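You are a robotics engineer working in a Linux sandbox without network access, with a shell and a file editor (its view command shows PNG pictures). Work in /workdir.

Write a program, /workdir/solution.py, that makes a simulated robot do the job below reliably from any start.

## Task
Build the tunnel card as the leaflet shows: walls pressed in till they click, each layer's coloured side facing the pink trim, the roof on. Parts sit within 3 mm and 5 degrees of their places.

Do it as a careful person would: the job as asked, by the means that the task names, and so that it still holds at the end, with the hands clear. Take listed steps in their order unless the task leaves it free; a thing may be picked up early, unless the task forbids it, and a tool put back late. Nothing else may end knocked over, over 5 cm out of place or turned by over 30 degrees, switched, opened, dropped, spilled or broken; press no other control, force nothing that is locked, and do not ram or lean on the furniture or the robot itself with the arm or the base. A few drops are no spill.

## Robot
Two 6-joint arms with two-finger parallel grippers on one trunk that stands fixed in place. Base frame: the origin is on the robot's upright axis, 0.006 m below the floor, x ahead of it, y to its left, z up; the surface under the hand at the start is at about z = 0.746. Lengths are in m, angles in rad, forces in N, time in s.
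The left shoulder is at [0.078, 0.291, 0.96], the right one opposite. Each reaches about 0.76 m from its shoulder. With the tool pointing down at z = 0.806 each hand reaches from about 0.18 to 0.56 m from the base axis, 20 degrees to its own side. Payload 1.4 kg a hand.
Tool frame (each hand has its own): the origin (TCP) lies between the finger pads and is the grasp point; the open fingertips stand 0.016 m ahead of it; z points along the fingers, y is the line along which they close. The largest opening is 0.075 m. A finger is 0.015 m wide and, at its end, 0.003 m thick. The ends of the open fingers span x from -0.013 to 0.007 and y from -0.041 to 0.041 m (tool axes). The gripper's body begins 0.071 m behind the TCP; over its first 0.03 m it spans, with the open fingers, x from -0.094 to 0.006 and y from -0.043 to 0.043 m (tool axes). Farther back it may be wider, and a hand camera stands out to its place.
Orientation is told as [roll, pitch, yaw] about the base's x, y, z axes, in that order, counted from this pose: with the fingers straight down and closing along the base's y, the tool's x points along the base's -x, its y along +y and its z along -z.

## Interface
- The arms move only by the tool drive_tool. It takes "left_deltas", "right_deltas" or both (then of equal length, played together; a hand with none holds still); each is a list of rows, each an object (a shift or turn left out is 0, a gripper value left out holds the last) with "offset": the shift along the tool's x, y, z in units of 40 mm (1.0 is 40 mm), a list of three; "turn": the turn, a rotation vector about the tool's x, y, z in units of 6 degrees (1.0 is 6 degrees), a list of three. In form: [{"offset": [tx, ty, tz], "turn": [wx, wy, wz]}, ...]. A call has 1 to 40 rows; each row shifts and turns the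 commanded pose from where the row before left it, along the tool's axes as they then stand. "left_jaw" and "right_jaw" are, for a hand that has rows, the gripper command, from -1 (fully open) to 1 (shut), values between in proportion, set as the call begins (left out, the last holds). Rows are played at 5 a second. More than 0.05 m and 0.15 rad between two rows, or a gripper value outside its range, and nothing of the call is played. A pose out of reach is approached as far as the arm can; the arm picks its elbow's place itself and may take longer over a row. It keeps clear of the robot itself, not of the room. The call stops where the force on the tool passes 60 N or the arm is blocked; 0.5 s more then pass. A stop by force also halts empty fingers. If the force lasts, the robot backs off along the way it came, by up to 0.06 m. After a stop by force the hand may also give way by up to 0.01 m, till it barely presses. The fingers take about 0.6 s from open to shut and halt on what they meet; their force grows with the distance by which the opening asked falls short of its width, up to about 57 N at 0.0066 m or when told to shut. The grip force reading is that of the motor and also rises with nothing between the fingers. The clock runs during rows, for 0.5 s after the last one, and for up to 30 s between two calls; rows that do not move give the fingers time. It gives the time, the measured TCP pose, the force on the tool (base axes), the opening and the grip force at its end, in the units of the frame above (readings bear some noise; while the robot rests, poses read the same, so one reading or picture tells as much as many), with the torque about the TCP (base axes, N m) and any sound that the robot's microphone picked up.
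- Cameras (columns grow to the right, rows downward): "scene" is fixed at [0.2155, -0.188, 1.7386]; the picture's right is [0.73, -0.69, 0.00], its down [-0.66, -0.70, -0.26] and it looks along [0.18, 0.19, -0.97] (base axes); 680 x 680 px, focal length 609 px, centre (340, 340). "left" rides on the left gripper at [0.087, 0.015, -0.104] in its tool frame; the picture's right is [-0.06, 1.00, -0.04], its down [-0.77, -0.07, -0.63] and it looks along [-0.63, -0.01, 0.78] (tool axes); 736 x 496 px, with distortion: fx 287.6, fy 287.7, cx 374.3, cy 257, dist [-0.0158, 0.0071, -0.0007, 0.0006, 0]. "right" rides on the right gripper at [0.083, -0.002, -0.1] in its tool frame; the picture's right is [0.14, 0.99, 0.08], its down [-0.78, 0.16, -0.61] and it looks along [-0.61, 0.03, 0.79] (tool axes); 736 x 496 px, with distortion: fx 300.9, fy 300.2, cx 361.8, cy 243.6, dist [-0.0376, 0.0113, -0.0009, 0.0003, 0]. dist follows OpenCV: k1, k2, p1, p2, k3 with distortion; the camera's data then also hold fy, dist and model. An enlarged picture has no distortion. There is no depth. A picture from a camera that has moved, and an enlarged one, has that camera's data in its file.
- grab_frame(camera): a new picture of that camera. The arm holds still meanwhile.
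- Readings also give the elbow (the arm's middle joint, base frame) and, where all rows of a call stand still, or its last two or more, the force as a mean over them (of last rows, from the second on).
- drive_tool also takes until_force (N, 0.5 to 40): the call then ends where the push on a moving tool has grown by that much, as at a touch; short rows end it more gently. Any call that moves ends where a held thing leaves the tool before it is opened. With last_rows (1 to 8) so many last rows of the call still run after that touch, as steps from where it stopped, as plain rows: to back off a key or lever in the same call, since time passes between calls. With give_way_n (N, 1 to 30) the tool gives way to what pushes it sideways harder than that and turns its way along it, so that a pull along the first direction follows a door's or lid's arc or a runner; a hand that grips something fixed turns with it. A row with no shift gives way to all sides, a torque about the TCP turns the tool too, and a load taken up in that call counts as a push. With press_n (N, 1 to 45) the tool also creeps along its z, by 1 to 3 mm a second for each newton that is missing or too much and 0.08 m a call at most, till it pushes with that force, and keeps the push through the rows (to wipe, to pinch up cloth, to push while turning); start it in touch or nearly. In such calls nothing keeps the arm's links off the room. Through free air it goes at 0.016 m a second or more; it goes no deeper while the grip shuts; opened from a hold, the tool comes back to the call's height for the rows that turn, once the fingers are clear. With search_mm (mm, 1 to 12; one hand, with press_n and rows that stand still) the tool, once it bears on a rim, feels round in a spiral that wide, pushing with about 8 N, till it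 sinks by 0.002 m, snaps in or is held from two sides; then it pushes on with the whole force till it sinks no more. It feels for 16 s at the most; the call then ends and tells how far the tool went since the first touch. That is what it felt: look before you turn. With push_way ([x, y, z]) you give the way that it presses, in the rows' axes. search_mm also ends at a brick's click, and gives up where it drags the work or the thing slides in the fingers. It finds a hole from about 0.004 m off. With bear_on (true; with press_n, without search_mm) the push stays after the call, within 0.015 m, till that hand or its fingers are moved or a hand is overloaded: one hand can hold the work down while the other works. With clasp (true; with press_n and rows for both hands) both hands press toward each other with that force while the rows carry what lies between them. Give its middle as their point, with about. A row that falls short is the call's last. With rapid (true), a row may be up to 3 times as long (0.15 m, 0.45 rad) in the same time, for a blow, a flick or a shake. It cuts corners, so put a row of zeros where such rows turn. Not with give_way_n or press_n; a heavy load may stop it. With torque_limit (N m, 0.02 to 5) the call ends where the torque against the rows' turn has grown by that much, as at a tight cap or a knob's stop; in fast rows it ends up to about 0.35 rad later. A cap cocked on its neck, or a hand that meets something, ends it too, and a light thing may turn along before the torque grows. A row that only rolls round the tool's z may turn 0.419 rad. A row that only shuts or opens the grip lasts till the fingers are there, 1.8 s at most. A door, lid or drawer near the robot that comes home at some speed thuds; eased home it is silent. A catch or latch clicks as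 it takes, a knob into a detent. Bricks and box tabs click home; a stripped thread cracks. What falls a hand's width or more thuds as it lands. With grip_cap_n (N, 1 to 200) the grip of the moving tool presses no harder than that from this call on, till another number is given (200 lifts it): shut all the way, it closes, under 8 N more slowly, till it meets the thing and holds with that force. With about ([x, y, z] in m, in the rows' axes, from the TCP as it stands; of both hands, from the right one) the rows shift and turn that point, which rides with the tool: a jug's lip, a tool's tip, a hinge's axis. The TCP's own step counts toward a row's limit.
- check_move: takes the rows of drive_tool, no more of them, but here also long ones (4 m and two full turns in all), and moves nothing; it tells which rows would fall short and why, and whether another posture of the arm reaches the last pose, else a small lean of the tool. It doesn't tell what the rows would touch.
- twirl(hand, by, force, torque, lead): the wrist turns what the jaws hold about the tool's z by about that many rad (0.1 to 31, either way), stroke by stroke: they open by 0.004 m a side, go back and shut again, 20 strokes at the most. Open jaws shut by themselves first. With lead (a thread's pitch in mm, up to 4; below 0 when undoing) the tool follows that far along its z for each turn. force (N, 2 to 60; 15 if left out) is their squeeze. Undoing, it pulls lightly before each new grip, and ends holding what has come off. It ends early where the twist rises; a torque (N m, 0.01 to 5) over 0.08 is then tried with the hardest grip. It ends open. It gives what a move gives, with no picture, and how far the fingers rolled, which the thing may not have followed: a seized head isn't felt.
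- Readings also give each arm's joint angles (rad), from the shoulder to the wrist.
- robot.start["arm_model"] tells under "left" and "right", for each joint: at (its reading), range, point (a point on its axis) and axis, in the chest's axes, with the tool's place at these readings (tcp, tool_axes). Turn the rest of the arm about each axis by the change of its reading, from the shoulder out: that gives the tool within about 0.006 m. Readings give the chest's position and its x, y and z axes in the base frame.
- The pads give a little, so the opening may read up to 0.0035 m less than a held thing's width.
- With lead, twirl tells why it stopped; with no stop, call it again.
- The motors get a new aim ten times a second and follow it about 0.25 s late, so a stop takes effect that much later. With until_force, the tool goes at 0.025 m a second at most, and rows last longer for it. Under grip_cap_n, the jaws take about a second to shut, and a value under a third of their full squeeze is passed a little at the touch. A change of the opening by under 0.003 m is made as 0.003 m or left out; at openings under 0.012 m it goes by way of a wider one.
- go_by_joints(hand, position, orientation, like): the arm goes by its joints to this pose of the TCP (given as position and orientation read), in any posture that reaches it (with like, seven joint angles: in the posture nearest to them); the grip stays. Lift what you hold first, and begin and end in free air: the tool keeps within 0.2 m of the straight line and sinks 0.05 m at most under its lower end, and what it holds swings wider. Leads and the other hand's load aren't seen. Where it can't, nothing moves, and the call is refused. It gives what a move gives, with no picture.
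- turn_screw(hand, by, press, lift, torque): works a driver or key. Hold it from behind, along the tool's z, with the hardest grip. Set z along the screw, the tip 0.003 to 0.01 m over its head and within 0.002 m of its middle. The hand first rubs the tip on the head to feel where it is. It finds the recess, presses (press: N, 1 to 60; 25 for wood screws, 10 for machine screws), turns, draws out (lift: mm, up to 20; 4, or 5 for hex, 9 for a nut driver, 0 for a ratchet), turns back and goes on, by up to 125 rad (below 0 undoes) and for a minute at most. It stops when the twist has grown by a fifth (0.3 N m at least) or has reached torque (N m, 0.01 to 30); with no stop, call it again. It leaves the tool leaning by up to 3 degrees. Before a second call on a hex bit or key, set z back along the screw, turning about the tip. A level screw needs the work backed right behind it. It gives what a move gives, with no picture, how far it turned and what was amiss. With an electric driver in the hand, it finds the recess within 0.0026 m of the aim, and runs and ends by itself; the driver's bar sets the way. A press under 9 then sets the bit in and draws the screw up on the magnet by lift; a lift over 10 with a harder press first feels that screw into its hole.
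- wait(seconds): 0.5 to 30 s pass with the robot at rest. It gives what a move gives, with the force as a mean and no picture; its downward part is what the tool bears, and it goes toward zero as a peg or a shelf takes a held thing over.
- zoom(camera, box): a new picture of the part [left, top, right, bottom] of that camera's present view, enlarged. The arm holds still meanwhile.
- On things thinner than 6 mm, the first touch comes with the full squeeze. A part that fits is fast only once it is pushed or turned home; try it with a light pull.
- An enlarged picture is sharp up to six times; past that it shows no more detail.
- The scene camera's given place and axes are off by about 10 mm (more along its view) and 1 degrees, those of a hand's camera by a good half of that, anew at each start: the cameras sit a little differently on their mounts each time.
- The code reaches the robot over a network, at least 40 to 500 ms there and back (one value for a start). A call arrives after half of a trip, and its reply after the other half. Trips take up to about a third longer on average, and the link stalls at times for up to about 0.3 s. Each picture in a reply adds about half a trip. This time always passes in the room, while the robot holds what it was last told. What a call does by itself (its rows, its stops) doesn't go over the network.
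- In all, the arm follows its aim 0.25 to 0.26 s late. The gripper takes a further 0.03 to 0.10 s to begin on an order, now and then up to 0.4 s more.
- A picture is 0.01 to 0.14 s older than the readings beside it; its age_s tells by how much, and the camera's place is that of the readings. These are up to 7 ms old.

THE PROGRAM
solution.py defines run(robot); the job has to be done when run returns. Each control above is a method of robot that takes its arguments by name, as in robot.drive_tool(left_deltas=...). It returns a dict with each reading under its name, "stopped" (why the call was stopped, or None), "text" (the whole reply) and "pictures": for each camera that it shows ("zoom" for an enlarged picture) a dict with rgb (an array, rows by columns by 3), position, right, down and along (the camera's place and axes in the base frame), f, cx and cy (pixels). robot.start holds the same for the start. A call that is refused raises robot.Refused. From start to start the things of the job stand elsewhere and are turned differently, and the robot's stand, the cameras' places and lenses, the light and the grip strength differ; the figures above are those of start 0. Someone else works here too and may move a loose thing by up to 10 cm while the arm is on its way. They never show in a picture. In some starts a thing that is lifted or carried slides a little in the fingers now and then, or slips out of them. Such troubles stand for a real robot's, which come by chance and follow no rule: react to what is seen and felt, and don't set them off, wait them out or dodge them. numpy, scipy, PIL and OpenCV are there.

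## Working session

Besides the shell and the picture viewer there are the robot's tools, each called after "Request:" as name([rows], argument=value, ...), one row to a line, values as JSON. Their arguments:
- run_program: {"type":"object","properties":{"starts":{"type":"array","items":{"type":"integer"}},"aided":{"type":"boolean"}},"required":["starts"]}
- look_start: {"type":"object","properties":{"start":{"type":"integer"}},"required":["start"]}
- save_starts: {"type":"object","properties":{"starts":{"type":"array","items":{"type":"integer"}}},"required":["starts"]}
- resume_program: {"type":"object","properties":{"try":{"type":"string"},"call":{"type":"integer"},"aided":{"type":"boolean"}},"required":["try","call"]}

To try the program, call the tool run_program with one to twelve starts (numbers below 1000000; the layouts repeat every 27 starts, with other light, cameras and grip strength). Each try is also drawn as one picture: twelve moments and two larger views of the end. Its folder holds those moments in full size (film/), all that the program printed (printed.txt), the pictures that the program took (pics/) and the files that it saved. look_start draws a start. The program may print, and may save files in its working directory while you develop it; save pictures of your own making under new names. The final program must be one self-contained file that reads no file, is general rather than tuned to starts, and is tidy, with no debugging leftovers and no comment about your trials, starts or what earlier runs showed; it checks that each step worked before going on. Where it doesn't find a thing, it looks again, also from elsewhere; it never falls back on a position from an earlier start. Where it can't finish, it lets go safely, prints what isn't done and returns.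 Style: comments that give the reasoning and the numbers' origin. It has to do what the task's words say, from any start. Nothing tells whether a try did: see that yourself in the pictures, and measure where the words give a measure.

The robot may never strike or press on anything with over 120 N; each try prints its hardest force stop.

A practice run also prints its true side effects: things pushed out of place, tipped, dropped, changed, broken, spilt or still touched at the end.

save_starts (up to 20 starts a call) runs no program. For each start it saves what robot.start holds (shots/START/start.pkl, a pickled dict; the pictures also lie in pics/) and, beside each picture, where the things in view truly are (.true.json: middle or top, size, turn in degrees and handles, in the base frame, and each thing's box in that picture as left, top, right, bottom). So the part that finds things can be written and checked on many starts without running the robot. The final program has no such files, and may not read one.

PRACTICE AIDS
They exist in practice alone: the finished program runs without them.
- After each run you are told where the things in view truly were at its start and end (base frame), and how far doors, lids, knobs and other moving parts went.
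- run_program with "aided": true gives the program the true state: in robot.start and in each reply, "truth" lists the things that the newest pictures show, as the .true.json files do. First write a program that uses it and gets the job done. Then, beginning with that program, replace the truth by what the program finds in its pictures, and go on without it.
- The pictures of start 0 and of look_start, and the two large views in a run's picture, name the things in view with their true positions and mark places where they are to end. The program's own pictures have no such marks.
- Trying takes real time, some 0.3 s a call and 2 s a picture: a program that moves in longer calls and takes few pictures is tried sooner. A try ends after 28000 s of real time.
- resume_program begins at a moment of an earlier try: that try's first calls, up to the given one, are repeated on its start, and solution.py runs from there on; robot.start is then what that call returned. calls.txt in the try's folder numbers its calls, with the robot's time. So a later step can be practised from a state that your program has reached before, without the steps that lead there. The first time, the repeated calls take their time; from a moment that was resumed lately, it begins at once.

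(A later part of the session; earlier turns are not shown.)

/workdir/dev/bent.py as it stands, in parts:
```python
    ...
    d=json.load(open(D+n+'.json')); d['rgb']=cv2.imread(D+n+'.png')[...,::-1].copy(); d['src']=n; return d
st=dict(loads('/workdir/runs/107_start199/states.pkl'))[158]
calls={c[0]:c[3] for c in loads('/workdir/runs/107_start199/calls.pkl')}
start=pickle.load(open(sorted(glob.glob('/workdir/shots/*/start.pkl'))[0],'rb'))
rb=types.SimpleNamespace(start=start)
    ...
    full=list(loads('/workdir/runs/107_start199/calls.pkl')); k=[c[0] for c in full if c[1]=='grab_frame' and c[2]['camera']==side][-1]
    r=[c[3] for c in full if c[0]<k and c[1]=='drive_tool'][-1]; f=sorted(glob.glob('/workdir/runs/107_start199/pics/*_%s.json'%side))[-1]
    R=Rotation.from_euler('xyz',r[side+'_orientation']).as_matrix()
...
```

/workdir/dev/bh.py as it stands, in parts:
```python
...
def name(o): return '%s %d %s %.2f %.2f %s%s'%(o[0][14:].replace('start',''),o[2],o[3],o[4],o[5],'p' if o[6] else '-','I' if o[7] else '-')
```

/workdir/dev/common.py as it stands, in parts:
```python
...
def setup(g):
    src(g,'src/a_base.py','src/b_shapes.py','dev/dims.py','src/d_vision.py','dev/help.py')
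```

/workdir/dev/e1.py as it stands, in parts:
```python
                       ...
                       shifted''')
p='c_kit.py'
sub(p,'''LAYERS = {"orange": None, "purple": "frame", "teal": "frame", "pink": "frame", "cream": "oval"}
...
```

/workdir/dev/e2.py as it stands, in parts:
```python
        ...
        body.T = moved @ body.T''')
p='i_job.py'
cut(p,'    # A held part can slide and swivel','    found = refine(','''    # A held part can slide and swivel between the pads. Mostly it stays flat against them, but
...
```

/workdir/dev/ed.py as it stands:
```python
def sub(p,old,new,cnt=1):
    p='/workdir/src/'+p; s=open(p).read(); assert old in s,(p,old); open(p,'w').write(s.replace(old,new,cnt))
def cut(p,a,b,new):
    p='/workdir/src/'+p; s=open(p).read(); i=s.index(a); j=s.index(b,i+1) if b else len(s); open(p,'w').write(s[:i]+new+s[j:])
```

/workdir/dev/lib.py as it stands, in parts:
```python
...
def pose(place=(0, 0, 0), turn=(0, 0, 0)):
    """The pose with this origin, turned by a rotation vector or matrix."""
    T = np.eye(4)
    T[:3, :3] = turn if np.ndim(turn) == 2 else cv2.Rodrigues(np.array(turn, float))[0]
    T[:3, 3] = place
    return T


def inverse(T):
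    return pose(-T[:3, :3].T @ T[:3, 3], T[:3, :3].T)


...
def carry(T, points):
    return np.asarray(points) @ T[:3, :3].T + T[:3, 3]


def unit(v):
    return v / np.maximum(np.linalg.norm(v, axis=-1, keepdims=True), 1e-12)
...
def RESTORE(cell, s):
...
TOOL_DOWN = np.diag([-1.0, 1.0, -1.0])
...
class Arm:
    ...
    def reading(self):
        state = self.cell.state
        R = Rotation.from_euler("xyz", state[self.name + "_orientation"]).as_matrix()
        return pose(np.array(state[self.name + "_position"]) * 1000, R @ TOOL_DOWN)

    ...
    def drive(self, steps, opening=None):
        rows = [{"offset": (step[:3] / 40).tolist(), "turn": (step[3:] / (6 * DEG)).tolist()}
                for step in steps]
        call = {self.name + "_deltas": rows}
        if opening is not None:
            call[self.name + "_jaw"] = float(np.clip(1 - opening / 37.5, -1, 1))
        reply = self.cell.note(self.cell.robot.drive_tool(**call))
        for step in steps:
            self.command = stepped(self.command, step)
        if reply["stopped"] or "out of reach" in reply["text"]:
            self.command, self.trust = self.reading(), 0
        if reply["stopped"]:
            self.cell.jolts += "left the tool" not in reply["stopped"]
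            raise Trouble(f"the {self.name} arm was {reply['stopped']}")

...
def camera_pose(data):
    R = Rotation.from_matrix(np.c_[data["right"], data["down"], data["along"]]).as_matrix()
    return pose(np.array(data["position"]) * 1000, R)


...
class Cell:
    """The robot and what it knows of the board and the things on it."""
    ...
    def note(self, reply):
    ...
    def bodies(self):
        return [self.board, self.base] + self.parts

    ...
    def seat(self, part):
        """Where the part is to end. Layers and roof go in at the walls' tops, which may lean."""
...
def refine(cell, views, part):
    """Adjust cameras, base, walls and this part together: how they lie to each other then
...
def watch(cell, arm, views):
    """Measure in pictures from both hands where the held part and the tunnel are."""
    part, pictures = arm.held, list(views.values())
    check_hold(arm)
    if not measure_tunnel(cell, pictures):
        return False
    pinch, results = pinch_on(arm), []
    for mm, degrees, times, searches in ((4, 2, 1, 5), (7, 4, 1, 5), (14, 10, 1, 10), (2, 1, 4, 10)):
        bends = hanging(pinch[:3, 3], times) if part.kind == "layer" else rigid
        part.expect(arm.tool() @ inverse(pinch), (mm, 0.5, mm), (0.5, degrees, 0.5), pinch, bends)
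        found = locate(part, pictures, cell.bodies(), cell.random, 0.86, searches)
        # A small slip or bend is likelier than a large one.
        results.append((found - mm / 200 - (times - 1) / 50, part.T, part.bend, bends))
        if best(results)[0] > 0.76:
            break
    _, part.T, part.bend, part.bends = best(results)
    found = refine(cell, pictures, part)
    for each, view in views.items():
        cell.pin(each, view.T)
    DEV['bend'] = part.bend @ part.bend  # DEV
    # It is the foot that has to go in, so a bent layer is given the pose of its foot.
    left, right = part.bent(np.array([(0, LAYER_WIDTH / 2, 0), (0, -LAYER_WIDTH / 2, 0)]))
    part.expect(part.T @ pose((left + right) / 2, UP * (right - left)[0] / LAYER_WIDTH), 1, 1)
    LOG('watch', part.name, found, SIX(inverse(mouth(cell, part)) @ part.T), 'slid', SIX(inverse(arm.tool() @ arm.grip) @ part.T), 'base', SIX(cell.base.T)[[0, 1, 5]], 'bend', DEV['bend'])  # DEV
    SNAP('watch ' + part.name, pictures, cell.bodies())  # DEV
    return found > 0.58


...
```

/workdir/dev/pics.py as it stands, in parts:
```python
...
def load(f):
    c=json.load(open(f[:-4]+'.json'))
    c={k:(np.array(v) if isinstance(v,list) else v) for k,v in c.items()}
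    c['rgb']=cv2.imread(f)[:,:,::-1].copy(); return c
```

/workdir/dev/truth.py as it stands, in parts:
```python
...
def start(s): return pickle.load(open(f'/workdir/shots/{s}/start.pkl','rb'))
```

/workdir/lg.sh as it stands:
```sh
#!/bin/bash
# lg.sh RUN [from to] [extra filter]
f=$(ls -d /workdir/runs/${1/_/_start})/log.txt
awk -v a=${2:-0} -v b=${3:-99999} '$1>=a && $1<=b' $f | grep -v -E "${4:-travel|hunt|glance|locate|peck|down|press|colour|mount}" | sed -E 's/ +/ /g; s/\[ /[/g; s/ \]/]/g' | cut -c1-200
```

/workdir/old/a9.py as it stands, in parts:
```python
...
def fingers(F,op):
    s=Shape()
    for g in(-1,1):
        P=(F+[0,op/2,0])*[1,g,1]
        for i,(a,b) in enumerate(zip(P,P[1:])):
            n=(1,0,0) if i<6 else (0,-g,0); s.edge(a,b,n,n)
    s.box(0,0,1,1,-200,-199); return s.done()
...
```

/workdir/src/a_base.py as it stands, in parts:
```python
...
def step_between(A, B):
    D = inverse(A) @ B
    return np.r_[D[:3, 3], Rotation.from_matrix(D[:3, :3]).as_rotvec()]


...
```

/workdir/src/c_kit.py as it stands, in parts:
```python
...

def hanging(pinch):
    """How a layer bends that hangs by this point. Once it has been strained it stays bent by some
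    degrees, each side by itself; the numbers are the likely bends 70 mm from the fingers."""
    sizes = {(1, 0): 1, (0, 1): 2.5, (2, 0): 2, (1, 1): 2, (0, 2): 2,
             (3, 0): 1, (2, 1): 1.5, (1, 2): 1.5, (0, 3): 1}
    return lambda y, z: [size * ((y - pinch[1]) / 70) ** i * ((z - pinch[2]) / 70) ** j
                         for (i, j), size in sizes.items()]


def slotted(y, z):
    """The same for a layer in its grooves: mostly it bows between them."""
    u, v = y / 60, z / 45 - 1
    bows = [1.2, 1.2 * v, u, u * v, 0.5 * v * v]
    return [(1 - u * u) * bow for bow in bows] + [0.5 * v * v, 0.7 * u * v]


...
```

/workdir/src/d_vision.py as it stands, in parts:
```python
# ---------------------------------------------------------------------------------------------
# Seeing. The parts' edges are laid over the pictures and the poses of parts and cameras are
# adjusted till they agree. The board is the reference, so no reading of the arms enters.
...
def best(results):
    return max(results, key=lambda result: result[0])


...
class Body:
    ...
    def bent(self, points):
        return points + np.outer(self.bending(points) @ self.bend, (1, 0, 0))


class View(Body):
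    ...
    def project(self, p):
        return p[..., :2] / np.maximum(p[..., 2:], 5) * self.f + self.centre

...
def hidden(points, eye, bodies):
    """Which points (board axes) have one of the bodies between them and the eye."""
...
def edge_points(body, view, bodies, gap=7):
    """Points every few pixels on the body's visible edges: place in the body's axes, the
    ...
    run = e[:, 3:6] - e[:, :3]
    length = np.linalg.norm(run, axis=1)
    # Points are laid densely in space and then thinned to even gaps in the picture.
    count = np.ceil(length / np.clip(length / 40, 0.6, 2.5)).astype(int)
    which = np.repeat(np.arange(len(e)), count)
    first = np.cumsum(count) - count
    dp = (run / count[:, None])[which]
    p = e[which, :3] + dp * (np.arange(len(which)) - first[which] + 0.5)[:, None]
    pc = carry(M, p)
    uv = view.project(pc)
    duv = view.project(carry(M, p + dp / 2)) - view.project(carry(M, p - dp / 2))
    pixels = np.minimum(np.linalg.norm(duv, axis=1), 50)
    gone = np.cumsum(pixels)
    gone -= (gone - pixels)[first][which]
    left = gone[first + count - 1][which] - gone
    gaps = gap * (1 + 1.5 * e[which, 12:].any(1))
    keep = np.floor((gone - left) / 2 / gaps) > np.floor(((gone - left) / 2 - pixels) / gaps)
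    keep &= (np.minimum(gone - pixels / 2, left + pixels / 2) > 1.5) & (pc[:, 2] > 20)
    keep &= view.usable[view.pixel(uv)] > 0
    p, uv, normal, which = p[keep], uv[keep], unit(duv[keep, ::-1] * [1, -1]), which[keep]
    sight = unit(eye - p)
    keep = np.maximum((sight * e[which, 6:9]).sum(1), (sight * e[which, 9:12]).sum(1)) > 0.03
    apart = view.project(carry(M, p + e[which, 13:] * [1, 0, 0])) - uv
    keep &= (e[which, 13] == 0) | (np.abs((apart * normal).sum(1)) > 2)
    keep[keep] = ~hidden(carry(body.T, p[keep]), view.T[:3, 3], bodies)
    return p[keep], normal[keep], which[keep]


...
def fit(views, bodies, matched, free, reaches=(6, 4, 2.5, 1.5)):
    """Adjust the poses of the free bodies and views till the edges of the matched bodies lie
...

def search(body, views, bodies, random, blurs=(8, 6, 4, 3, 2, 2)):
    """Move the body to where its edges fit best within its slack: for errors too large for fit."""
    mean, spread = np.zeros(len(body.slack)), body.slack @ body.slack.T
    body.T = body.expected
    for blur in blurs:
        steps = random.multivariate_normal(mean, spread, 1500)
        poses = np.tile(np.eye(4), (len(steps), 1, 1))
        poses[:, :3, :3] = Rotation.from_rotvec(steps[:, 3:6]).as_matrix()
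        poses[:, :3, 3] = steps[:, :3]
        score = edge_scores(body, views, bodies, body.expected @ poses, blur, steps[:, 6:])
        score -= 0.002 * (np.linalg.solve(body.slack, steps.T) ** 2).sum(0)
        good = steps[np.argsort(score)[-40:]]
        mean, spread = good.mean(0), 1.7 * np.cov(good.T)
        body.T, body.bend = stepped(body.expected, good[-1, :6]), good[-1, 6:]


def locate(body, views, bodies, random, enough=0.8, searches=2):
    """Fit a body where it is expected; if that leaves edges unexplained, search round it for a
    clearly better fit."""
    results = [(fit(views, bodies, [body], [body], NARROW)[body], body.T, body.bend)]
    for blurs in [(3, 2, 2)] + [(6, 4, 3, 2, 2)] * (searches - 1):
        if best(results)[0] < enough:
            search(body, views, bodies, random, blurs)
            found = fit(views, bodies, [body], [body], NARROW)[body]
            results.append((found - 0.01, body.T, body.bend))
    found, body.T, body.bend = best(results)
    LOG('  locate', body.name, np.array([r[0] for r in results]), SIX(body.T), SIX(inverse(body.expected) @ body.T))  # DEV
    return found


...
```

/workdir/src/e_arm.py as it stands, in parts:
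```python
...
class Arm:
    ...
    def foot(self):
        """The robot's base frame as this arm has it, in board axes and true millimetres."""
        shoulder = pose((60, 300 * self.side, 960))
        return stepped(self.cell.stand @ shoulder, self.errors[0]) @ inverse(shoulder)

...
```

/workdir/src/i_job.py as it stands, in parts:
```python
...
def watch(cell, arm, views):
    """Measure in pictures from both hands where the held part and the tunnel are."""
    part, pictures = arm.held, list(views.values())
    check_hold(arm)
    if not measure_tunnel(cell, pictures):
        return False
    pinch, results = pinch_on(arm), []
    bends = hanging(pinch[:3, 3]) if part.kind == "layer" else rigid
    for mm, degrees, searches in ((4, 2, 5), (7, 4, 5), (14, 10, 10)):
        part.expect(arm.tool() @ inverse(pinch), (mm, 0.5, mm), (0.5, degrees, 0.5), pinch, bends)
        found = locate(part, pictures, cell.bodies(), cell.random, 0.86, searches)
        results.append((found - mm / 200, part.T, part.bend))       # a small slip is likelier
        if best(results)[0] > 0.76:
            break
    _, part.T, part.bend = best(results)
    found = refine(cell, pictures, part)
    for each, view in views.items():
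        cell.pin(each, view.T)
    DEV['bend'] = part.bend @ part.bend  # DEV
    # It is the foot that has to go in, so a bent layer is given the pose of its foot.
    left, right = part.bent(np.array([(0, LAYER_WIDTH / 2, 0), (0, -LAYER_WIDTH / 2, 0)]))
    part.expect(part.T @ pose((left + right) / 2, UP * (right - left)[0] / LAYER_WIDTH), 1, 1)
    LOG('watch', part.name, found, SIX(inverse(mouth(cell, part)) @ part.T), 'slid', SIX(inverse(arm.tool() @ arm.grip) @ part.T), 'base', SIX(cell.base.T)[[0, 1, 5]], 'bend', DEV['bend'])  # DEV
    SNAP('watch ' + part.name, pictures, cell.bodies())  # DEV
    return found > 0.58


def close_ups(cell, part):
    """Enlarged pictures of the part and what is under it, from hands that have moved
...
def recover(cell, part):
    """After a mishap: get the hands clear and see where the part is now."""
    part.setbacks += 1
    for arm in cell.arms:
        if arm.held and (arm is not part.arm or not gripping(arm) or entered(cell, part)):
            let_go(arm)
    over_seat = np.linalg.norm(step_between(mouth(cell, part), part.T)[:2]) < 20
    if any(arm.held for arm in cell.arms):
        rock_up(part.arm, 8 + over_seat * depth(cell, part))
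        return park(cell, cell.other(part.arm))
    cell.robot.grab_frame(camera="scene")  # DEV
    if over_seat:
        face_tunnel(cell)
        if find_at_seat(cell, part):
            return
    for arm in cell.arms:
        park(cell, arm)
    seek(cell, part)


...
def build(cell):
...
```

Request:
run_program(starts=[199,37,11,13], aided=true)

```text
start 199: the program ran to its end; ended at 538 s after 430 calls; force stops 0; side effects: tunnel tulip is still touched; picture: runs/108_start199/film.png
truly, at the start (base frame, m): orange sky layer middle [0.403, -0.275, 0.792], turned -90.0 degrees; purple hill layer middle [0.56, 0.076, 0.785], turned -90.0 degrees; teal tree layer middle [0.399, 0.076, 0.788], turned -90.0 degrees; pink tulip layer middle [0.482, -0.275, 0.791], turned -90.0 degrees; cream window layer middle [0.476, 0.076, 0.793], turned -90.0 degrees; tunnel card roof middle [0.566, -0.302, 0.764], turned 90.0 degrees; white grooved wall middle [0.496, 0.166, 0.799], turned 98.0 degrees; white grooved wall middle [0.441, -0.39, 0.799], turned 90.0 degrees; beech feed block middle [0.453, 0.705, 0.77], turned -48.0 degrees; black hand wheel middle [0.551, 0.664, 0.787], turned -92.0 degrees; black bearing clamp middle [0.416, 0.762, 0.752], turned -87.0 degrees
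truly, at the end (base frame, m): orange sky layer middle [0.404, -0.275, 0.792], turned -90.0 degrees; purple hill layer middle [0.56, 0.077, 0.785], turned -90.0 degrees; teal tree layer middle [0.399, 0.076, 0.788], turned -90.0 degrees; pink tulip layer middle [0.474, -0.097, 0.893], turned -89.0 degrees; cream window layer middle [0.476, 0.076, 0.793], turned -90.0 degrees; tunnel card roof middle [0.566, -0.302, 0.764], turned 90.0 degrees; white grooved wall middle [0.481, -0.038, 0.811], turned 94.0 degrees; white grooved wall middle [0.488, -0.154, 0.804], turned 93.0 degrees; tunnel card base middle [0.477, -0.094, 0.761], turned -86.0 degrees; blue project board middle [0.478, -0.099, 0.755], turned -90.0 degrees; tunnel card leaflet middle [0.761, -0.114, 0.876], turned -86.0 degrees
ValueError('enough')

start 37: the program ran to its end; ended at 374 s after 259 calls; force stops 0; side effects: tunnel tulip is still touched; picture: runs/108_start37/film.png
truly, at the start (base frame, m): orange sky layer middle [0.403, -0.275, 0.792], turned -90.0 degrees; purple hill layer middle [0.56, 0.076, 0.785], turned -90.0 degrees; teal tree layer middle [0.399, 0.076, 0.788], turned -90.0 degrees; pink tulip layer middle [0.482, -0.275, 0.791], turned -90.0 degrees; cream window layer middle [0.476, 0.076, 0.793], turned -90.0 degrees; tunnel card roof middle [0.566, -0.302, 0.764], turned 90.0 degrees; white grooved wall middle [0.496, 0.166, 0.799], turned 98.0 degrees; white grooved wall middle [0.441, -0.39, 0.799], turned 90.0 degrees; tunnel card base middle [0.479, -0.099, 0.756], turned -90.0 degrees; blue project board middle [0.478, -0.099, 0.755], turned -90.0 degrees
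truly, at the end (base frame, m): orange sky layer middle [0.404, -0.275, 0.792], turned -90.0 degrees; purple hill layer middle [0.56, 0.077, 0.785], turned -90.0 degrees; teal tree layer middle [0.399, 0.076, 0.788], turned -90.0 degrees; pink tulip layer middle [0.481, -0.099, 0.896], turned -89.0 degrees; cream window layer middle [0.476, 0.076, 0.793], turned -90.0 degrees; tunnel card roof middle [0.566, -0.302, 0.764], turned 90.0 degrees; white grooved wall middle [0.488, -0.04, 0.803], turned 90.0 degrees; white grooved wall middle [0.488, -0.156, 0.803], turned 90.0 degrees; tunnel card base middle [0.481, -0.098, 0.756], turned -90.0 degrees; blue project board middle [0.478, -0.099, 0.755], turned -90.0 degrees; tunnel card leaflet middle [0.761, -0.114, 0.876], turned -86.0 degrees
ValueError('enough')

start 11: the program ran to its end; ended at 343 s after 295 calls; force stops 0; side effects: tunnel tulip is still touched; tunnel wall0 does not stay where it was left; tunnel wall1 does not stay where it was left; picture: runs/108_start11/film.png
truly, at the start (base frame, m): orange sky layer middle [0.395, -0.132, 0.791], turned -89.0 degrees; purple hill layer middle [0.556, 0.245, 0.784], turned -89.0 degrees; teal tree layer middle [0.384, 0.242, 0.786], turned -89.0 degrees; pink tulip layer middle [0.478, -0.13, 0.79], turned -89.0 degrees; cream window layer middle [0.469, 0.243, 0.792], turned -89.0 degrees; tunnel card roof middle [0.574, -0.179, 0.76], turned -68.0 degrees; white grooved wall middle [0.486, 0.366, 0.798], turned 91.0 degrees; white grooved wall middle [0.436, -0.254, 0.798], turned 91.0 degrees; tunnel card base middle [0.472, 0.056, 0.753], turned -89.0 degrees; blue project board middle [0.47, 0.056, 0.752], turned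 -89.0 degrees
truly, at the end (base frame, m): orange sky layer middle [0.395, -0.132, 0.791], turned -89.0 degrees; purple hill layer middle [0.556, 0.245, 0.784], turned -89.0 degrees; teal tree layer middle [0.384, 0.242, 0.786], turned -89.0 degrees; pink tulip layer middle [0.469, 0.056, 0.897], turned -91.0 degrees; cream window layer middle [0.469, 0.243, 0.792], turned -89.0 degrees; tunnel card roof middle [0.574, -0.179, 0.76], turned -68.0 degrees; white grooved wall middle [0.479, 0.118, 0.803], turned 89.0 degrees; white grooved wall middle [0.476, -0.006, 0.807], turned 89.0 degrees; tunnel card base middle [0.47, 0.054, 0.755], turned -91.0 degrees; blue project board middle [0.47, 0.056, 0.752], turned -89.0 degrees; tunnel card leaflet middle [0.748, 0.033, 0.871], turned -88.0 degrees
ValueError('enough')

start 13: the program ran to its end; ended at 219 s after 136 calls; force stops 0; side effects: tunnel tulip is still touched; picture: runs/108_start13/film.png
truly, at the start (base frame, m): orange sky layer middle [0.307, -0.314, 0.8], turned -94.0 degrees; purple hill layer middle [0.5, 0.045, 0.793], turned -94.0 degrees; teal tree layer middle [0.329, 0.057, 0.795], turned -94.0 degrees; pink tulip layer middle [0.39, -0.32, 0.799], turned -94.0 degrees; cream window layer middle [0.412, 0.051, 0.801], turned -94.0 degrees; tunnel card roof middle [0.459, -0.375, 0.769], turned 69.0 degrees; white grooved wall middle [0.44, 0.171, 0.807], turned 86.0 degrees; white grooved wall middle [0.342, -0.412, 0.807], turned 82.0 degrees; tunnel card base middle [0.4, -0.135, 0.762], turned -94.0 degrees; blue project board middle [0.399, -0.134, 0.761], turned -94.0 degrees; tunnel card leaflet middle [0.693, -0.119, 0.881], turned -93.0 degrees
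truly, at the end (base frame, m): orange sky layer middle [0.307, -0.314, 0.8], turned -94.0 degrees; purple hill layer middle [0.5, 0.045, 0.793], turned -94.0 degrees; teal tree layer middle [0.329, 0.057, 0.795], turned -94.0 degrees; pink tulip layer middle [0.393, -0.132, 0.908], turned -94.0 degrees; cream window layer middle [0.412, 0.051, 0.801], turned -94.0 degrees; tunnel card roof middle [0.459, -0.375, 0.769], turned 69.0 degrees; white grooved wall middle [0.413, -0.073, 0.811], turned 86.0 degrees; white grooved wall middle [0.405, -0.196, 0.811], turned 86.0 degrees; tunnel card base middle [0.401, -0.134, 0.762], turned -94.0 degrees; blue project board middle [0.399, -0.134, 0.761], turned -94.0 degrees; tunnel card leaflet middle [0.693, -0.119, 0.881], turned -93.0 degrees
ValueError('enough')
```

```bash
cd /workdir && cp final_106.py solution.py && for s in 199 37 11 13; do echo "== $s"; grep DEPTH runs/108_start$s/log.txt | awk '{printf "%.1f %s b%.0f e%.1f > %s b%.1f | ", $5,substr($7,1,1),$8,$9,substr($11,1,1),$12} NR%4==0{print ""}'; echo; done; ./lg.sh 108_13 1 9999 "travel|glance" | tail -16 | cut -c1-150; ls runs/108_start13/pics | grep png | tail -6 | tr '\n' ' '
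```

```text
== 199
-2.9 T b0 e-2.7 > T b0.1 | -2.5 F b11 e-0.8 > T b0.3 | -3.9 F b4 e-1.3 > T b0.1 | -3.7 F b4 e-2.9 > T b0.1 | 
-2.5 T b3 e-2.9 > T b0.2 | -3.2 F b4 e-1.4 > T b0.0 | -2.6 T b1 e-3.3 > T b0.6 | -3.8 T b1 e-4.6 > T b0.6 | 
-5.6 T b2 e-6.2 > T b2.6 | -5.6 F b2 e-6.2 > T b7.2 | -6.1 F b5 e-3.4 > T b0.1 | -7.2 T b0 e-7.9 > T b0.1 | 
-5.6 T b1 e-4.8 > T b0.5 | -6.5 F b1 e-6.3 > T b0.2 | -5.5 F b3 e-11.3 > T b0.6 | -5.7 F b3 e-6.1 > T b0.5 | 
-10.0 F b15 e-16.1 > T b0.3 | -8.6 T b4 e-7.7 > T b3.3 | -8.9 F b5 e-39.6 > F b12.8 | 
== 37
-3.2 T b1 e-2.4 > T b0.4 | -2.9 F b7 e0.9 > T b0.2 | -2.9 T b0 e-2.5 > T b0.2 | -3.9 T b0 e-4.2 > T b0.3 | 
-2.6 F b2 e-4.4 > T b0.2 | -2.6 T b0 e-2.1 > T b0.1 | -3.3 T b0 e-3.5 > T b0.1 | -4.1 T b1 e-4.6 > T b0.2 | 
-7.0 F b9 e-5.9 > F b40.8 | 
== 11
-3.3 F b29 e-3.1 > T b0.0 | -2.7 T b0 e-1.9 > T b0.1 | -2.8 T b0 e-2.3 > T b0.2 | -2.6 T b0 e-1.4 > T b0.2 | 
-3.0 F b33 e-5.1 > T b0.1 | -4.0 T b1 e-3.2 > T b0.5 | -2.5 F b3 e-3.8 > T b0.1 | -2.7 T b1 e-3.0 > T b0.6 | 
-6.3 T b0 e-5.6 > T b0.2 | -5.8 F b6 e-3.9 > F b16.7 | 
== 13
-2.8 F b7 e-2.8 > T b18.5 | -3.1 F b11 e-4.1 > F b22.7 | 
123 198s locate pink layer [0.28 0.61 0.74 0.74 0.7 0.71] [0.53 0.05 117.03 0.19 -0.81 0.08] [-0.74 0.19 -0.26 -0.03 -0.51 -0.23]
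123 198s locate pink layer [0.29 0.62 0.63 0.69 0.63 0.71] [1.46 -0.19 117.08 0.25 -0.7 0.28] [0.18 -0.05 -0.21 0.03 -0.4 -0.02]
123 198s locate pink layer [0.28 0.61 0.61 0.63 0.63 0.62 0.71 0.63 0.62 0.58 0.62] [1.46 -0.19 117.08 0.25 -0.7 0.29] [0.18 -0.05 -0.21 0.03 -0.4 -0.
123 198s watch pink layer 0.783 [9.78 -0.11 8.46 0.03 -0.89 0.86] slid [9.1 -0.01 0.1 -0.12 -0.68 0.68] base [0.43 -0.02 0.33] bend 15.047
133 211s locate tunnel [0.89] [0.47 0.15 -0.15 0.02 0.08 0.27] [0.04 0.17 -0.15 0.02 0.08 -0.06]
133 211s locate pink layer [0.2 0.27 0.27 0.27 0.2 0.25] [-5.9 0.92 104.81 -0.23 0.48 0.5] [0.4 -0.49 -1.05 -0.63 -0.16 0.28]
133 211s locate pink layer [0.2 0.24 0.28 0.24 0.28 0.28] [-6.04 5.99 105.84 1.96 0.54 0.37] [0.27 4.58 -0.05 1.55 -0.1 0.16]
133 211s locate pink layer [0.22 0.25 0.23 0.24 0.19 0.19 0.22 0.22 0.22 0.24 0.24] [-5.23 5.07 99.21 6.66 0.48 0.59] [1.15 3.61 -6.67 6.25 -0.17 0.41
133 211s watch pink layer 0.255 [6.15 0.53 -4.2 -0.08 0.48 -1.02] slid [4.25 -2.06 -1.32 -0.47 0.62 -1.76] base [0.35 0.17 0.27] bend 10.528
136 218s locate tunnel [0.92] [0.41 0.04 -0.01 -0.02 -0. 0.3] [0.05 -0.13 -0.01 -0.02 -0. 0.03]
136 218s locate pink layer [0.18 0.53 0.53 0.54 0.53 0.58] [-7.61 -3.14 112.12 0.08 0.2 0.61] [-0.44 -5.11 -1.13 -0.21 -0.52 0.4]
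136 218s locate pink layer [0.19 0.49 0.57 0.55 0.53 0.52] [-7.55 -4.22 112.08 0.22 0.22 0.49] [-0.37 -6.19 -1.16 -0.07 -0.51 0.29]
136 218s locate pink layer [0.17 0.4 0.51 0.51 0.54 0.52 0.54 0.55 0.6 0.52 0.53] [-7.41 1.67 113. 1.71 0.3 0.6] [-0.23 -0.3 -0.27 1.42 -0.43 0.41]
136 218s watch pink layer 0.573 [4.56 -2.66 3.04 0.07 0.24 0.86] slid [3.29 -4.83 -0.61 -0.23 0.16 0.12] base [0.48 -0.01 0.3] bend 22.655
136 218s DEPTH 3 -3.149 seen False 10.528 -4.1 after False 22.655 12.336
136 218s Traceback (most recent call last):
146_zoom.png 147_zoom.png 157_zoom.png 158_zoom.png 160_zoom.png 161_zoom.png 
```

```bash
cd /workdir && python3 - <<'EOF'
import cv2,numpy as np,glob
fs=sorted(glob.glob('/workdir/runs/108_start13/pics/*zoom.png'))[-10:]
print([f[-12:] for f in fs])
im=[cv2.imread(fs[i])[:,220:540] for i in (0,1,4,5)]
cv2.imwrite('/workdir/m.png',np.hstack(im))
EOF
./lg.sh 108_13 105 136 "travel|glance|locate" | cut -c1-120 | head -14
```

```text
['138_zoom.png', '139_zoom.png', '141_zoom.png', '142_zoom.png', '146_zoom.png', '147_zoom.png', '157_zoom.png', '158_zoom.png', '160_zoom.png', '161_zoom.png']
107 177s watch pink layer 0.957 [-1.27 -0.41 7.97 0.01 0.13 0.01] slid [-0.15 0.03 0. -0.02 -0.01 0.07] base [0.26 0.05 
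116 186s watch pink layer 0.428 [2.8 -0.79 -3.17 0.32 -0.2 3.91] slid [4.04 0.75 -0.45 0.36 -0.17 3.82] base [0.3 0.22 0
119 192s watch pink layer 0.786 [8.57 -1.42 5.36 0. -0.63 0.74] slid [9. -0.24 0.04 0.01 -0.54 0.64] base [0.31 0.06 0.2
119 192s DEPTH 3 -2.787 seen False 6.533 -2.827 after True 18.544 8.861
123 198s watch pink layer 0.783 [9.78 -0.11 8.46 0.03 -0.89 0.86] slid [9.1 -0.01 0.1 -0.12 -0.68 0.68] base [0.43 -0.02
133 211s watch pink layer 0.255 [6.15 0.53 -4.2 -0.08 0.48 -1.02] slid [4.25 -2.06 -1.32 -0.47 0.62 -1.76] base [0.35 0.
136 218s watch pink layer 0.573 [4.56 -2.66 3.04 0.07 0.24 0.86] slid [3.29 -4.83 -0.61 -0.23 0.16 0.12] base [0.48 -0.0
136 218s DEPTH 3 -3.149 seen False 10.528 -4.1 after False 22.655 12.336
136 218s Traceback (most recent call last):
```

View /workdir/m.png

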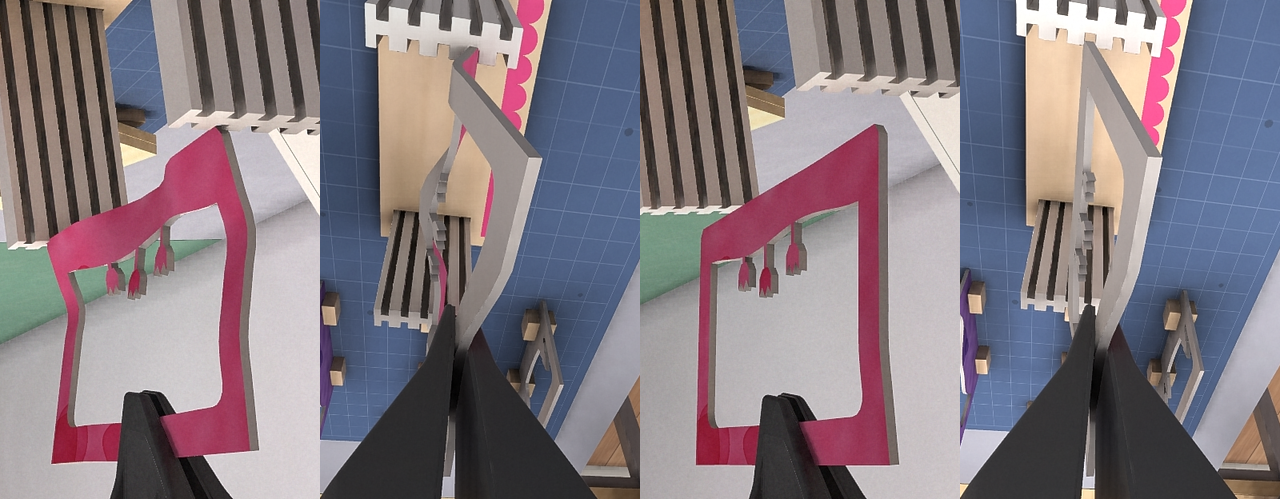

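```bash
cd /workdir && cat > dev/bent2.py <<'EOF'
# bent2.py part/of : replay watch on bent layers
import sys,pickle,json,glob,time,types,cv2,os,numpy as np
import lib
from lib import *
def loads(p):
    f=open(p,'rb')
    while True:
        try: yield pickle.load(f)
        except EOFError: return
def pic(f):
    d=json.load(open(f[:-4]+'.json')); d['rgb']=cv2.imread(f)[...,::-1].copy(); d['src']=f; return d
rb=types.SimpleNamespace(start=pickle.load(open(sorted(glob.glob('/workdir/shots/*/start.pkl'))[0],'rb')))
res={}
lib.LOG=lambda *a: res.update(w=a) if a[0]=='watch' else None
lib.SNAP=lambda *a:None
def case(run,n):
    D='/workdir/runs/'+run.replace('_','_start'); full=list(loads(D+'/calls.pkl')); st=dict(loads(D+'/states.pkl'))[n-2]
    zs=[c for c in full if c[1]=='zoom']; fs=sorted(glob.glob(D+'/pics/*_zoom.png'),key=lambda f:int(os.path.basename(f).split('_')[0]))
    pics={c[2]['camera']:pic(f) for c,f in zip(zs,fs) if c[0] in(n-1,n)}
    cell=Cell(rb); RESTORE(cell,st); cell.note(dict([c[3] for c in full if c[0]<n and c[1]=='drive_tool'][-1]))
    return cell,pics,full,D
def case199(l):
    cell,_,full,D=case('107_199',158)
    for p in cell.parts:
        if p.name[:4] in('oran','teal'): p.T=cell.seat(p); p.placed=True
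    pics={s:pic('/workdir/runs/106_start199/pics/%d_zoom.png'%(l+i)) for i,s in enumerate(('left','right'))}
    for s in pics:
        k=[c[0] for c in full if c[1]=='grab_frame' and c[2]['camera']==s][-1]; r=[c[3] for c in full if c[0]<k and c[1]=='drive_tool'][-1]
        m=inverse(pose(np.array(r[s+'_position'])*1000,Rotation.from_euler('xyz',r[s+'_orientation']).as_matrix()@TOOL_DOWN))@camera_pose(json.load(open(sorted(glob.glob(D+'/pics/*_%s.json'%s))[-1])))
        T=camera_pose(pics[s])@inverse(m); cell.state[s+'_position']=T[:3,3]/1000; cell.state[s+'_orientation']=Rotation.from_matrix(T[:3,:3]@TOOL_DOWN).as_euler('xyz')
    cell.note(cell.state); return cell,pics
CASES=[('199',381),('199',391),('199',399),('199',416),('108_13',123),('108_13',136),('107_151',262),('107_151',277),('107_151',299),('107_151',368),('107_151',404),('108_13',107),('108_13',116),('107_151',257)]
out=[]
for run,n in [CASES[int(i)] for i in sys.argv[2:]] if sys.argv[1]=='show' else CASES[int(sys.argv[1])::2]:
    cell,pics=(case199(n) if run=='199' else case(run,n))[:2]; rb.zoom=lambda camera,box:{'pictures':{'zoom':pics[camera]}}
    arm=[a for a in cell.arms if a.held][0]; part=arm.held; views=close_ups(cell,part); _ref=lib.refine; t=time.time()
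    def ref(*a):
        f=_ref(*a); res['p']=[carry(part.T,part.bent(edge_points(part,v,cell.bodies(),gap=5)[0])) for v in views.values()]; return f
    lib.refine=ref; lib.watch(cell,arm,views); lib.refine=_ref; w=res['w']; print(run,n,'%.2f'%w[2],np.round(w[3],1).tolist(),'b%.0f %.0fs'%(w[-1],time.time()-t),flush=True)
    for v,p in zip(views.values(),res['p']):
        im=np.uint8(v.rgb[...,::-1]).copy()
        for u in v.project(carry(inverse(v.T),p)): cv2.circle(im,(int(u[0]+.5),int(u[1]+.5)),1,(0,255,0),-1)
        out.append(im[:,220:540])
if sys.argv[1]=='show': cv2.imwrite('/workdir/m.png',np.hstack(out))
EOF
cat > b2.sh <<'EOF'
cd /workdir; python3 build.py lib; cd dev; export OMP_NUM_THREADS=1; python3 bent2.py 0 > /tmp/b0 2>&1 & python3 bent2.py 1 > /tmp/b1 2>&1; wait; paste -d'\n' /tmp/b0 /tmp/b1 | tr -d ','
EOF
bash b2.sh
cat > dev/e.py <<'EOF'
from ed import *
sub('d_vision.py','''    pc = carry(M, p)
    uv = view.project(pc)
    duv = view.project(carry(M, p + dp / 2)) - view.project(carry(M, p - dp / 2))
''','''    before, pc, after = (carry(M, body.bent(p + dp * half)) for half in (-0.5, 0, 0.5))
    uv, duv = view.project(pc), view.project(after) - view.project(before)
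''')
sub('d_vision.py','''    sight = unit(eye - p)
''','''    at = body.bent(p)
    # A bend can turn the other face to the camera, so the line of sight is unbent with the body.
    sight = unit(eye - at)
    sight -= body.bent(p + sight) - (at + sight)
''')
sub('d_vision.py','''    keep[keep] = ~hidden(carry(body.T, p[keep]), view.T[:3, 3], bodies)
''','''    others, itself = [b for b in bodies if b is not body], [b for b in bodies if b is body]
    keep[keep] = ~hidden(carry(body.T, at[keep]), view.T[:3, 3], others)
    keep[keep] = ~hidden(carry(body.T, p[keep]), carry(body.T, p + 500 * sight)[keep], itself)
''')
sub('c_kit.py','def hanging(pinch):','def hanging(pinch, buckled):')
sub('c_kit.py','''the numbers are the likely bends 70 mm from the fingers."""''','''the numbers are the likely bends 70 mm from the fingers.
    A buckle leaves three times as much, and kinks beside the fingers."""''')
cut('c_kit.py','''    return lambda y, z: [size *''','def slotted','''
    def bends(y, z):
        u, v = (y - pinch[1]) / 70, (z - pinch[2]) / 70
        smooth = [size * u ** i * v ** j for (i, j), size in sizes.items()]
        kinks = [np.tanh(3 * u), 1 - np.exp(-9 * (u * u + v * v)), np.tanh(3 * u) * (1 + v) ** 2]
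        return [3 * bend for bend in smooth + kinks] if buckled else smooth
    return bends


''')
sub('i_job.py','''    bends = hanging(pinch[:3, 3]) if part.kind == "layer" else rigid
    for mm, degrees, searches in ((4, 2, 5), (7, 4, 5), (14, 10, 10)):
''','''    guesses = [(4, 2, False, 5), (7, 4, False, 5), (14, 10, False, 10), (2, 1, True, 12)]
    for mm, degrees, buckled, searches in guesses:
        bends = hanging(pinch[:3, 3], buckled) if part.kind == "layer" else rigid
''')
sub('i_job.py','''        results.append((found - mm / 200, part.T, part.bend))       # a small slip is likelier
''','''        # A small slip or bend is likelier than a large one.
        results.append((found - mm / 200 - buckled / 20, part.T, part.bend, bends, part.slack))
''')
sub('i_job.py','''    _, part.T, part.bend = best(results)
    found = refine(cell, pictures, part)''','''    _, part.T, part.bend, part.bends, part.slack = best(results)
    found = refine(cell, pictures, part)''')
EOF
(cd dev && python3 e.py) && echo NEW && bash b2.sh
```

```text
199 381 0.38 [16.4 -6.7 5.6 -0.2 -0.5 3.8] b19 4s
199 391 0.44 [13.7 -3.5 25.6 2.6 -0.6 4.3] b30 4s
199 399 0.41 [15.0 -3.0 27.6 -0.1 -0.9 3.8] b23 4s
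199 416 0.47 [13.3 -3.5 27.5 0.8 -0.8 5.5] b39 4s
108_13 123 0.76 [9.7 -0.2 8.4 0.2 -0.9 0.8] b16 3s
108_13 136 0.56 [3.4 -2.7 3.2 -0.2 0.3 -0.2] b25 3s
107_151 262 0.71 [6.2 -1.9 2.1 -0.2 0.2 0.5] b6 3s
107_151 277 0.66 [9.6 -2.7 9.7 -0.1 -0.6 -0.1] b26 3s
107_151 299 0.69 [-3.3 -1.3 6.1 0.0 0.6 0.2] b19 3s
107_151 368 0.69 [0.1 0.1 7.3 -0.1 -0.0 -0.2] b9 3s
107_151 404 0.66 [0.5 0.2 5.4 0.2 -0.1 0.5] b7 3s
108_13 107 0.96 [-1.3 -0.4 8.0 0.0 0.1 0.0] b0 0s
108_13 116 0.43 [6.2 -1.6 -3.3 0.4 -0.1 -0.7] b4 3s
107_151 257 0.35 [16.6 -6.9 -4.7 -2.7 -0.4 -3.0] b10 3s
NEW
199 381 0.68 [10.8 0.4 6.6 -0.0 -0.4 3.9] b10 6s
199 391 0.60 [15.4 -4.2 24.3 0.5 -0.4 2.5] b7 6s
199 399 0.60 [13.3 -2.8 27.8 -0.0 -0.2 5.2] b11 6s
199 416 0.60 [13.5 -1.5 27.0 -0.1 0.1 5.1] b11 6s
108_13 123 0.89 [9.7 -0.3 8.4 0.1 -0.8 0.7] b4 4s
108_13 136 0.86 [1.5 2.4 3.2 0.7 0.4 1.5] b8 6s
107_151 262 0.82 [6.1 -1.7 2.1 -0.1 0.1 0.5] b6 1s
107_151 277 0.66 [10.6 -4.3 9.1 0.2 -0.5 -0.2] b26 5s
107_151 299 0.76 [-4.9 0.9 7.5 -0.4 0.9 0.6] b5 5s
107_151 368 0.84 [-2.0 2.8 8.3 -0.4 -0.0 0.3] b3 5s
107_151 404 0.81 [-2.0 3.4 6.4 0.0 -0.3 1.1] b8 1s
108_13 107 0.96 [-1.3 -0.4 8.0 0.0 0.1 0.0] b0 0s
108_13 116 0.58 [7.7 -0.9 -3.3 0.4 -0.1 2.5] b6 5s
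107_151 257 0.28 [4.3 0.2 -7.2 0.9 -0.2 0.7] b1 5s
```

```bash
cd /workdir/dev && OMP_NUM_THREADS=1 python3 bent2.py show 0 7
```

```text
199 381 0.68 [10.8, 0.4, 6.6, -0.0, -0.4, 3.9] b10 6s
107_151 277 0.66 [10.6, -4.3, 9.1, 0.2, -0.5, -0.2] b26 6s
```

View /workdir/m.png

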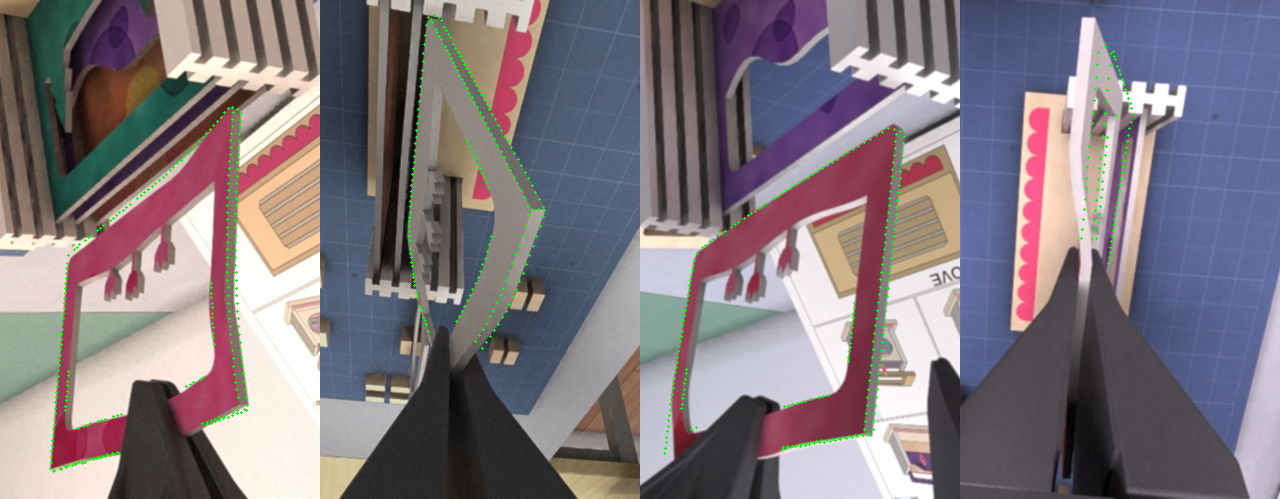

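```bash
cd /workdir && grep -n -A32 "^def search" src/d_vision.py | grep -n -E "DEV" | cut -c1-80; cat > dev/e.py <<'EOF'
from ed import *
sub('d_vision.py','''def search(body, views, bodies, random, blurs=(8, 6, 4, 3, 2, 2)):
    """Move the body to where its edges fit best within its slack: for errors too large for fit."""
    mean, spread = np.zeros(len(body.slack)), body.slack @ body.slack.T
    body.T = body.expected
''','''def search(body, views, bodies, random, blurs=(8, 6, 4, 3, 2, 2), near=False):
    """Move the body to where its edges fit best, within all its slack or near its present pose
    and bend: for errors too large for fit."""
    mean, spread = np.zeros(len(body.slack)), body.slack @ body.slack.T
    if near:
        mean, spread = np.r_[step_between(body.expected, body.T), body.bend], spread / 6
    else:
        body.T = body.expected
''')
sub('d_vision.py','''    for blurs in [(3, 2, 2)] + [(6, 4, 3, 2, 2)] * (searches - 1):
        if best(results)[0] < enough:
            search(body, views, bodies, random, blurs)
''','''    for i in range(searches):
        if best(results)[0] < enough:
            # What ten searches have not found is too intricate to be hit on all at once.
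            _, body.T, body.bend = best(results)
            search(body, views, bodies, random, (6, 4, 3, 2, 2) if i else (3, 2, 2), near=i >= 10)
''')
sub('i_job.py','(2, 1, True, 12)','(2, 1, True, 22)')
sub('c_kit.py','''        return [3 * bend for bend in smooth + kinks] if buckled else smooth
''','''        waves = [0.5 * v * v * wave(6 * u) for wave in (np.sin, np.cos)]
        return [3 * bend for bend in smooth + kinks + waves] if buckled else smooth
''')
sub('c_kit.py','A buckle leaves three times as much, and kinks beside the fingers.','A buckle leaves three times as much, with kinks beside the fingers and waves in the foot.')
EOF
(cd dev && python3 e.py) && bash b2.sh
```

```text
27:322-    LOG('  locate', body.name, np.array([r[0] for r in results]), SIX(bod
199 381 0.56 [12.8 -1.8 6.0 0.0 -0.1 4.0] b11 8s
199 391 0.53 [10.9 2.7 24.7 1.6 -0.1 3.5] b14 9s
199 399 0.53 [11.0 2.6 28.2 1.7 -0.4 4.4] b12 8s
199 416 0.64 [12.0 -1.1 26.9 -0.0 -0.0 5.1] b11 8s
108_13 123 0.90 [9.6 -0.2 8.4 0.2 -0.8 0.7] b4 4s
108_13 136 0.83 [1.6 2.4 3.2 0.7 0.4 1.5] b8 7s
107_151 262 0.82 [6.1 -1.7 2.1 -0.1 0.1 0.5] b6 1s
107_151 277 0.70 [7.0 1.5 9.1 0.8 0.1 1.2] b5 7s
107_151 299 0.80 [-4.8 1.0 7.5 -0.4 0.8 0.8] b5 7s
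107_151 368 0.84 [-1.9 2.6 8.3 -0.5 0.0 0.3] b3 7s
107_151 404 0.81 [-2.0 3.4 6.4 0.0 -0.3 1.1] b8 1s
108_13 107 0.96 [-1.3 -0.4 8.0 0.0 0.1 0.0] b0 0s
108_13 116 0.55 [10.7 -1.3 -3.1 0.3 -0.2 3.9] b9 7s
107_151 257 0.36 [12.4 -1.6 -2.8 -0.3 -0.2 -2.6] b5 6s
```

```bash
cd /workdir && cat > dev/e.py <<'EOF'
from ed import *
sub('c_kit.py','''        waves = [0.5 * v * v * wave(6 * u) for wave in (np.sin, np.cos)]
        return [3 * bend for bend in smooth + kinks + waves] if buckled else smooth
''','''        return [3 * bend for bend in smooth + kinks] if buckled else smooth
''')
sub('c_kit.py','A buckle leaves three times as much, with kinks beside the fingers and waves in the foot.','A buckle leaves three times as much, and kinks beside the fingers.')
sub('i_job.py','(2, 1, True, 22)','(1.5, 0.5, True, 22)')
EOF
(cd dev && python3 e.py) && bash b2.sh; python3 - <<'EOF'
import glob,re,numpy as np
ins=[];outs=[]
for f in sorted(glob.glob('/workdir/runs/*/log.txt')):
    if int(f.split('/')[-2][:3])<80 or '108_' in f: continue
    L=[l for l in open(f) if re.search(r' watch | IN |  peck',l)]
    for a,b,c in zip(L,L[1:],L[2:]):
        m=re.search(r'watch (\w+) layer ([\d.]+)',b)
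        if 'peck' in a and m: (ins if ' IN ' in c else outs).append(float(m[2]))
print(len(ins),np.sort(ins)[:24].round(2)); print(len(outs),np.sort(outs)[-24:].round(2))
EOF
```

```text
199 381 0.65 [11.4 0.6 6.6 -0.1 -0.3 3.3] b10 8s
199 391 0.59 [15.4 -2.4 24.1 0.0 -0.2 1.9] b10 8s
199 399 0.62 [14.3 -2.3 27.4 -0.5 -0.7 3.6] b14 7s
199 416 0.53 [11.0 1.9 27.4 0.2 -0.3 4.1] b14 7s
108_13 123 0.89 [9.7 -0.3 8.4 0.1 -0.8 0.7] b4 7s
108_13 136 0.86 [1.6 2.4 3.3 0.6 0.4 1.5] b8 7s
107_151 262 0.82 [6.1 -1.7 2.1 -0.1 0.1 0.5] b6 1s
107_151 277 0.69 [8.6 0.7 9.4 0.3 0.2 1.9] b9 6s
107_151 299 0.77 [-5.0 1.0 7.5 -0.3 0.8 0.6] b4 6s
107_151 368 0.84 [-2.1 2.9 8.2 -0.2 -0.1 0.4] b3 6s
107_151 404 0.81 [-2.0 3.4 6.4 0.0 -0.3 1.1] b8 1s
108_13 107 0.96 [-1.3 -0.4 8.0 0.0 0.1 0.0] b0 0s
108_13 116 0.59 [7.7 -1.1 -3.3 0.3 -0.1 2.4] b7 7s
107_151 257 0.28 [4.3 0.2 -7.2 0.9 -0.2 0.7] b1 6s
353 [0.65 0.71 0.72 0.72 0.74 0.75 0.76 0.76 0.78 0.8  0.82 0.83 0.83 0.83
 0.84 0.84 0.84 0.85 0.85 0.85 0.86 0.86 0.86 0.86]
202 [0.94 0.94 0.94 0.94 0.94 0.94 0.94 0.94 0.95 0.95 0.95 0.95 0.96 0.96
 0.96 0.96 0.96 0.96 0.96 0.96 0.96 0.96 0.97 0.98]
```

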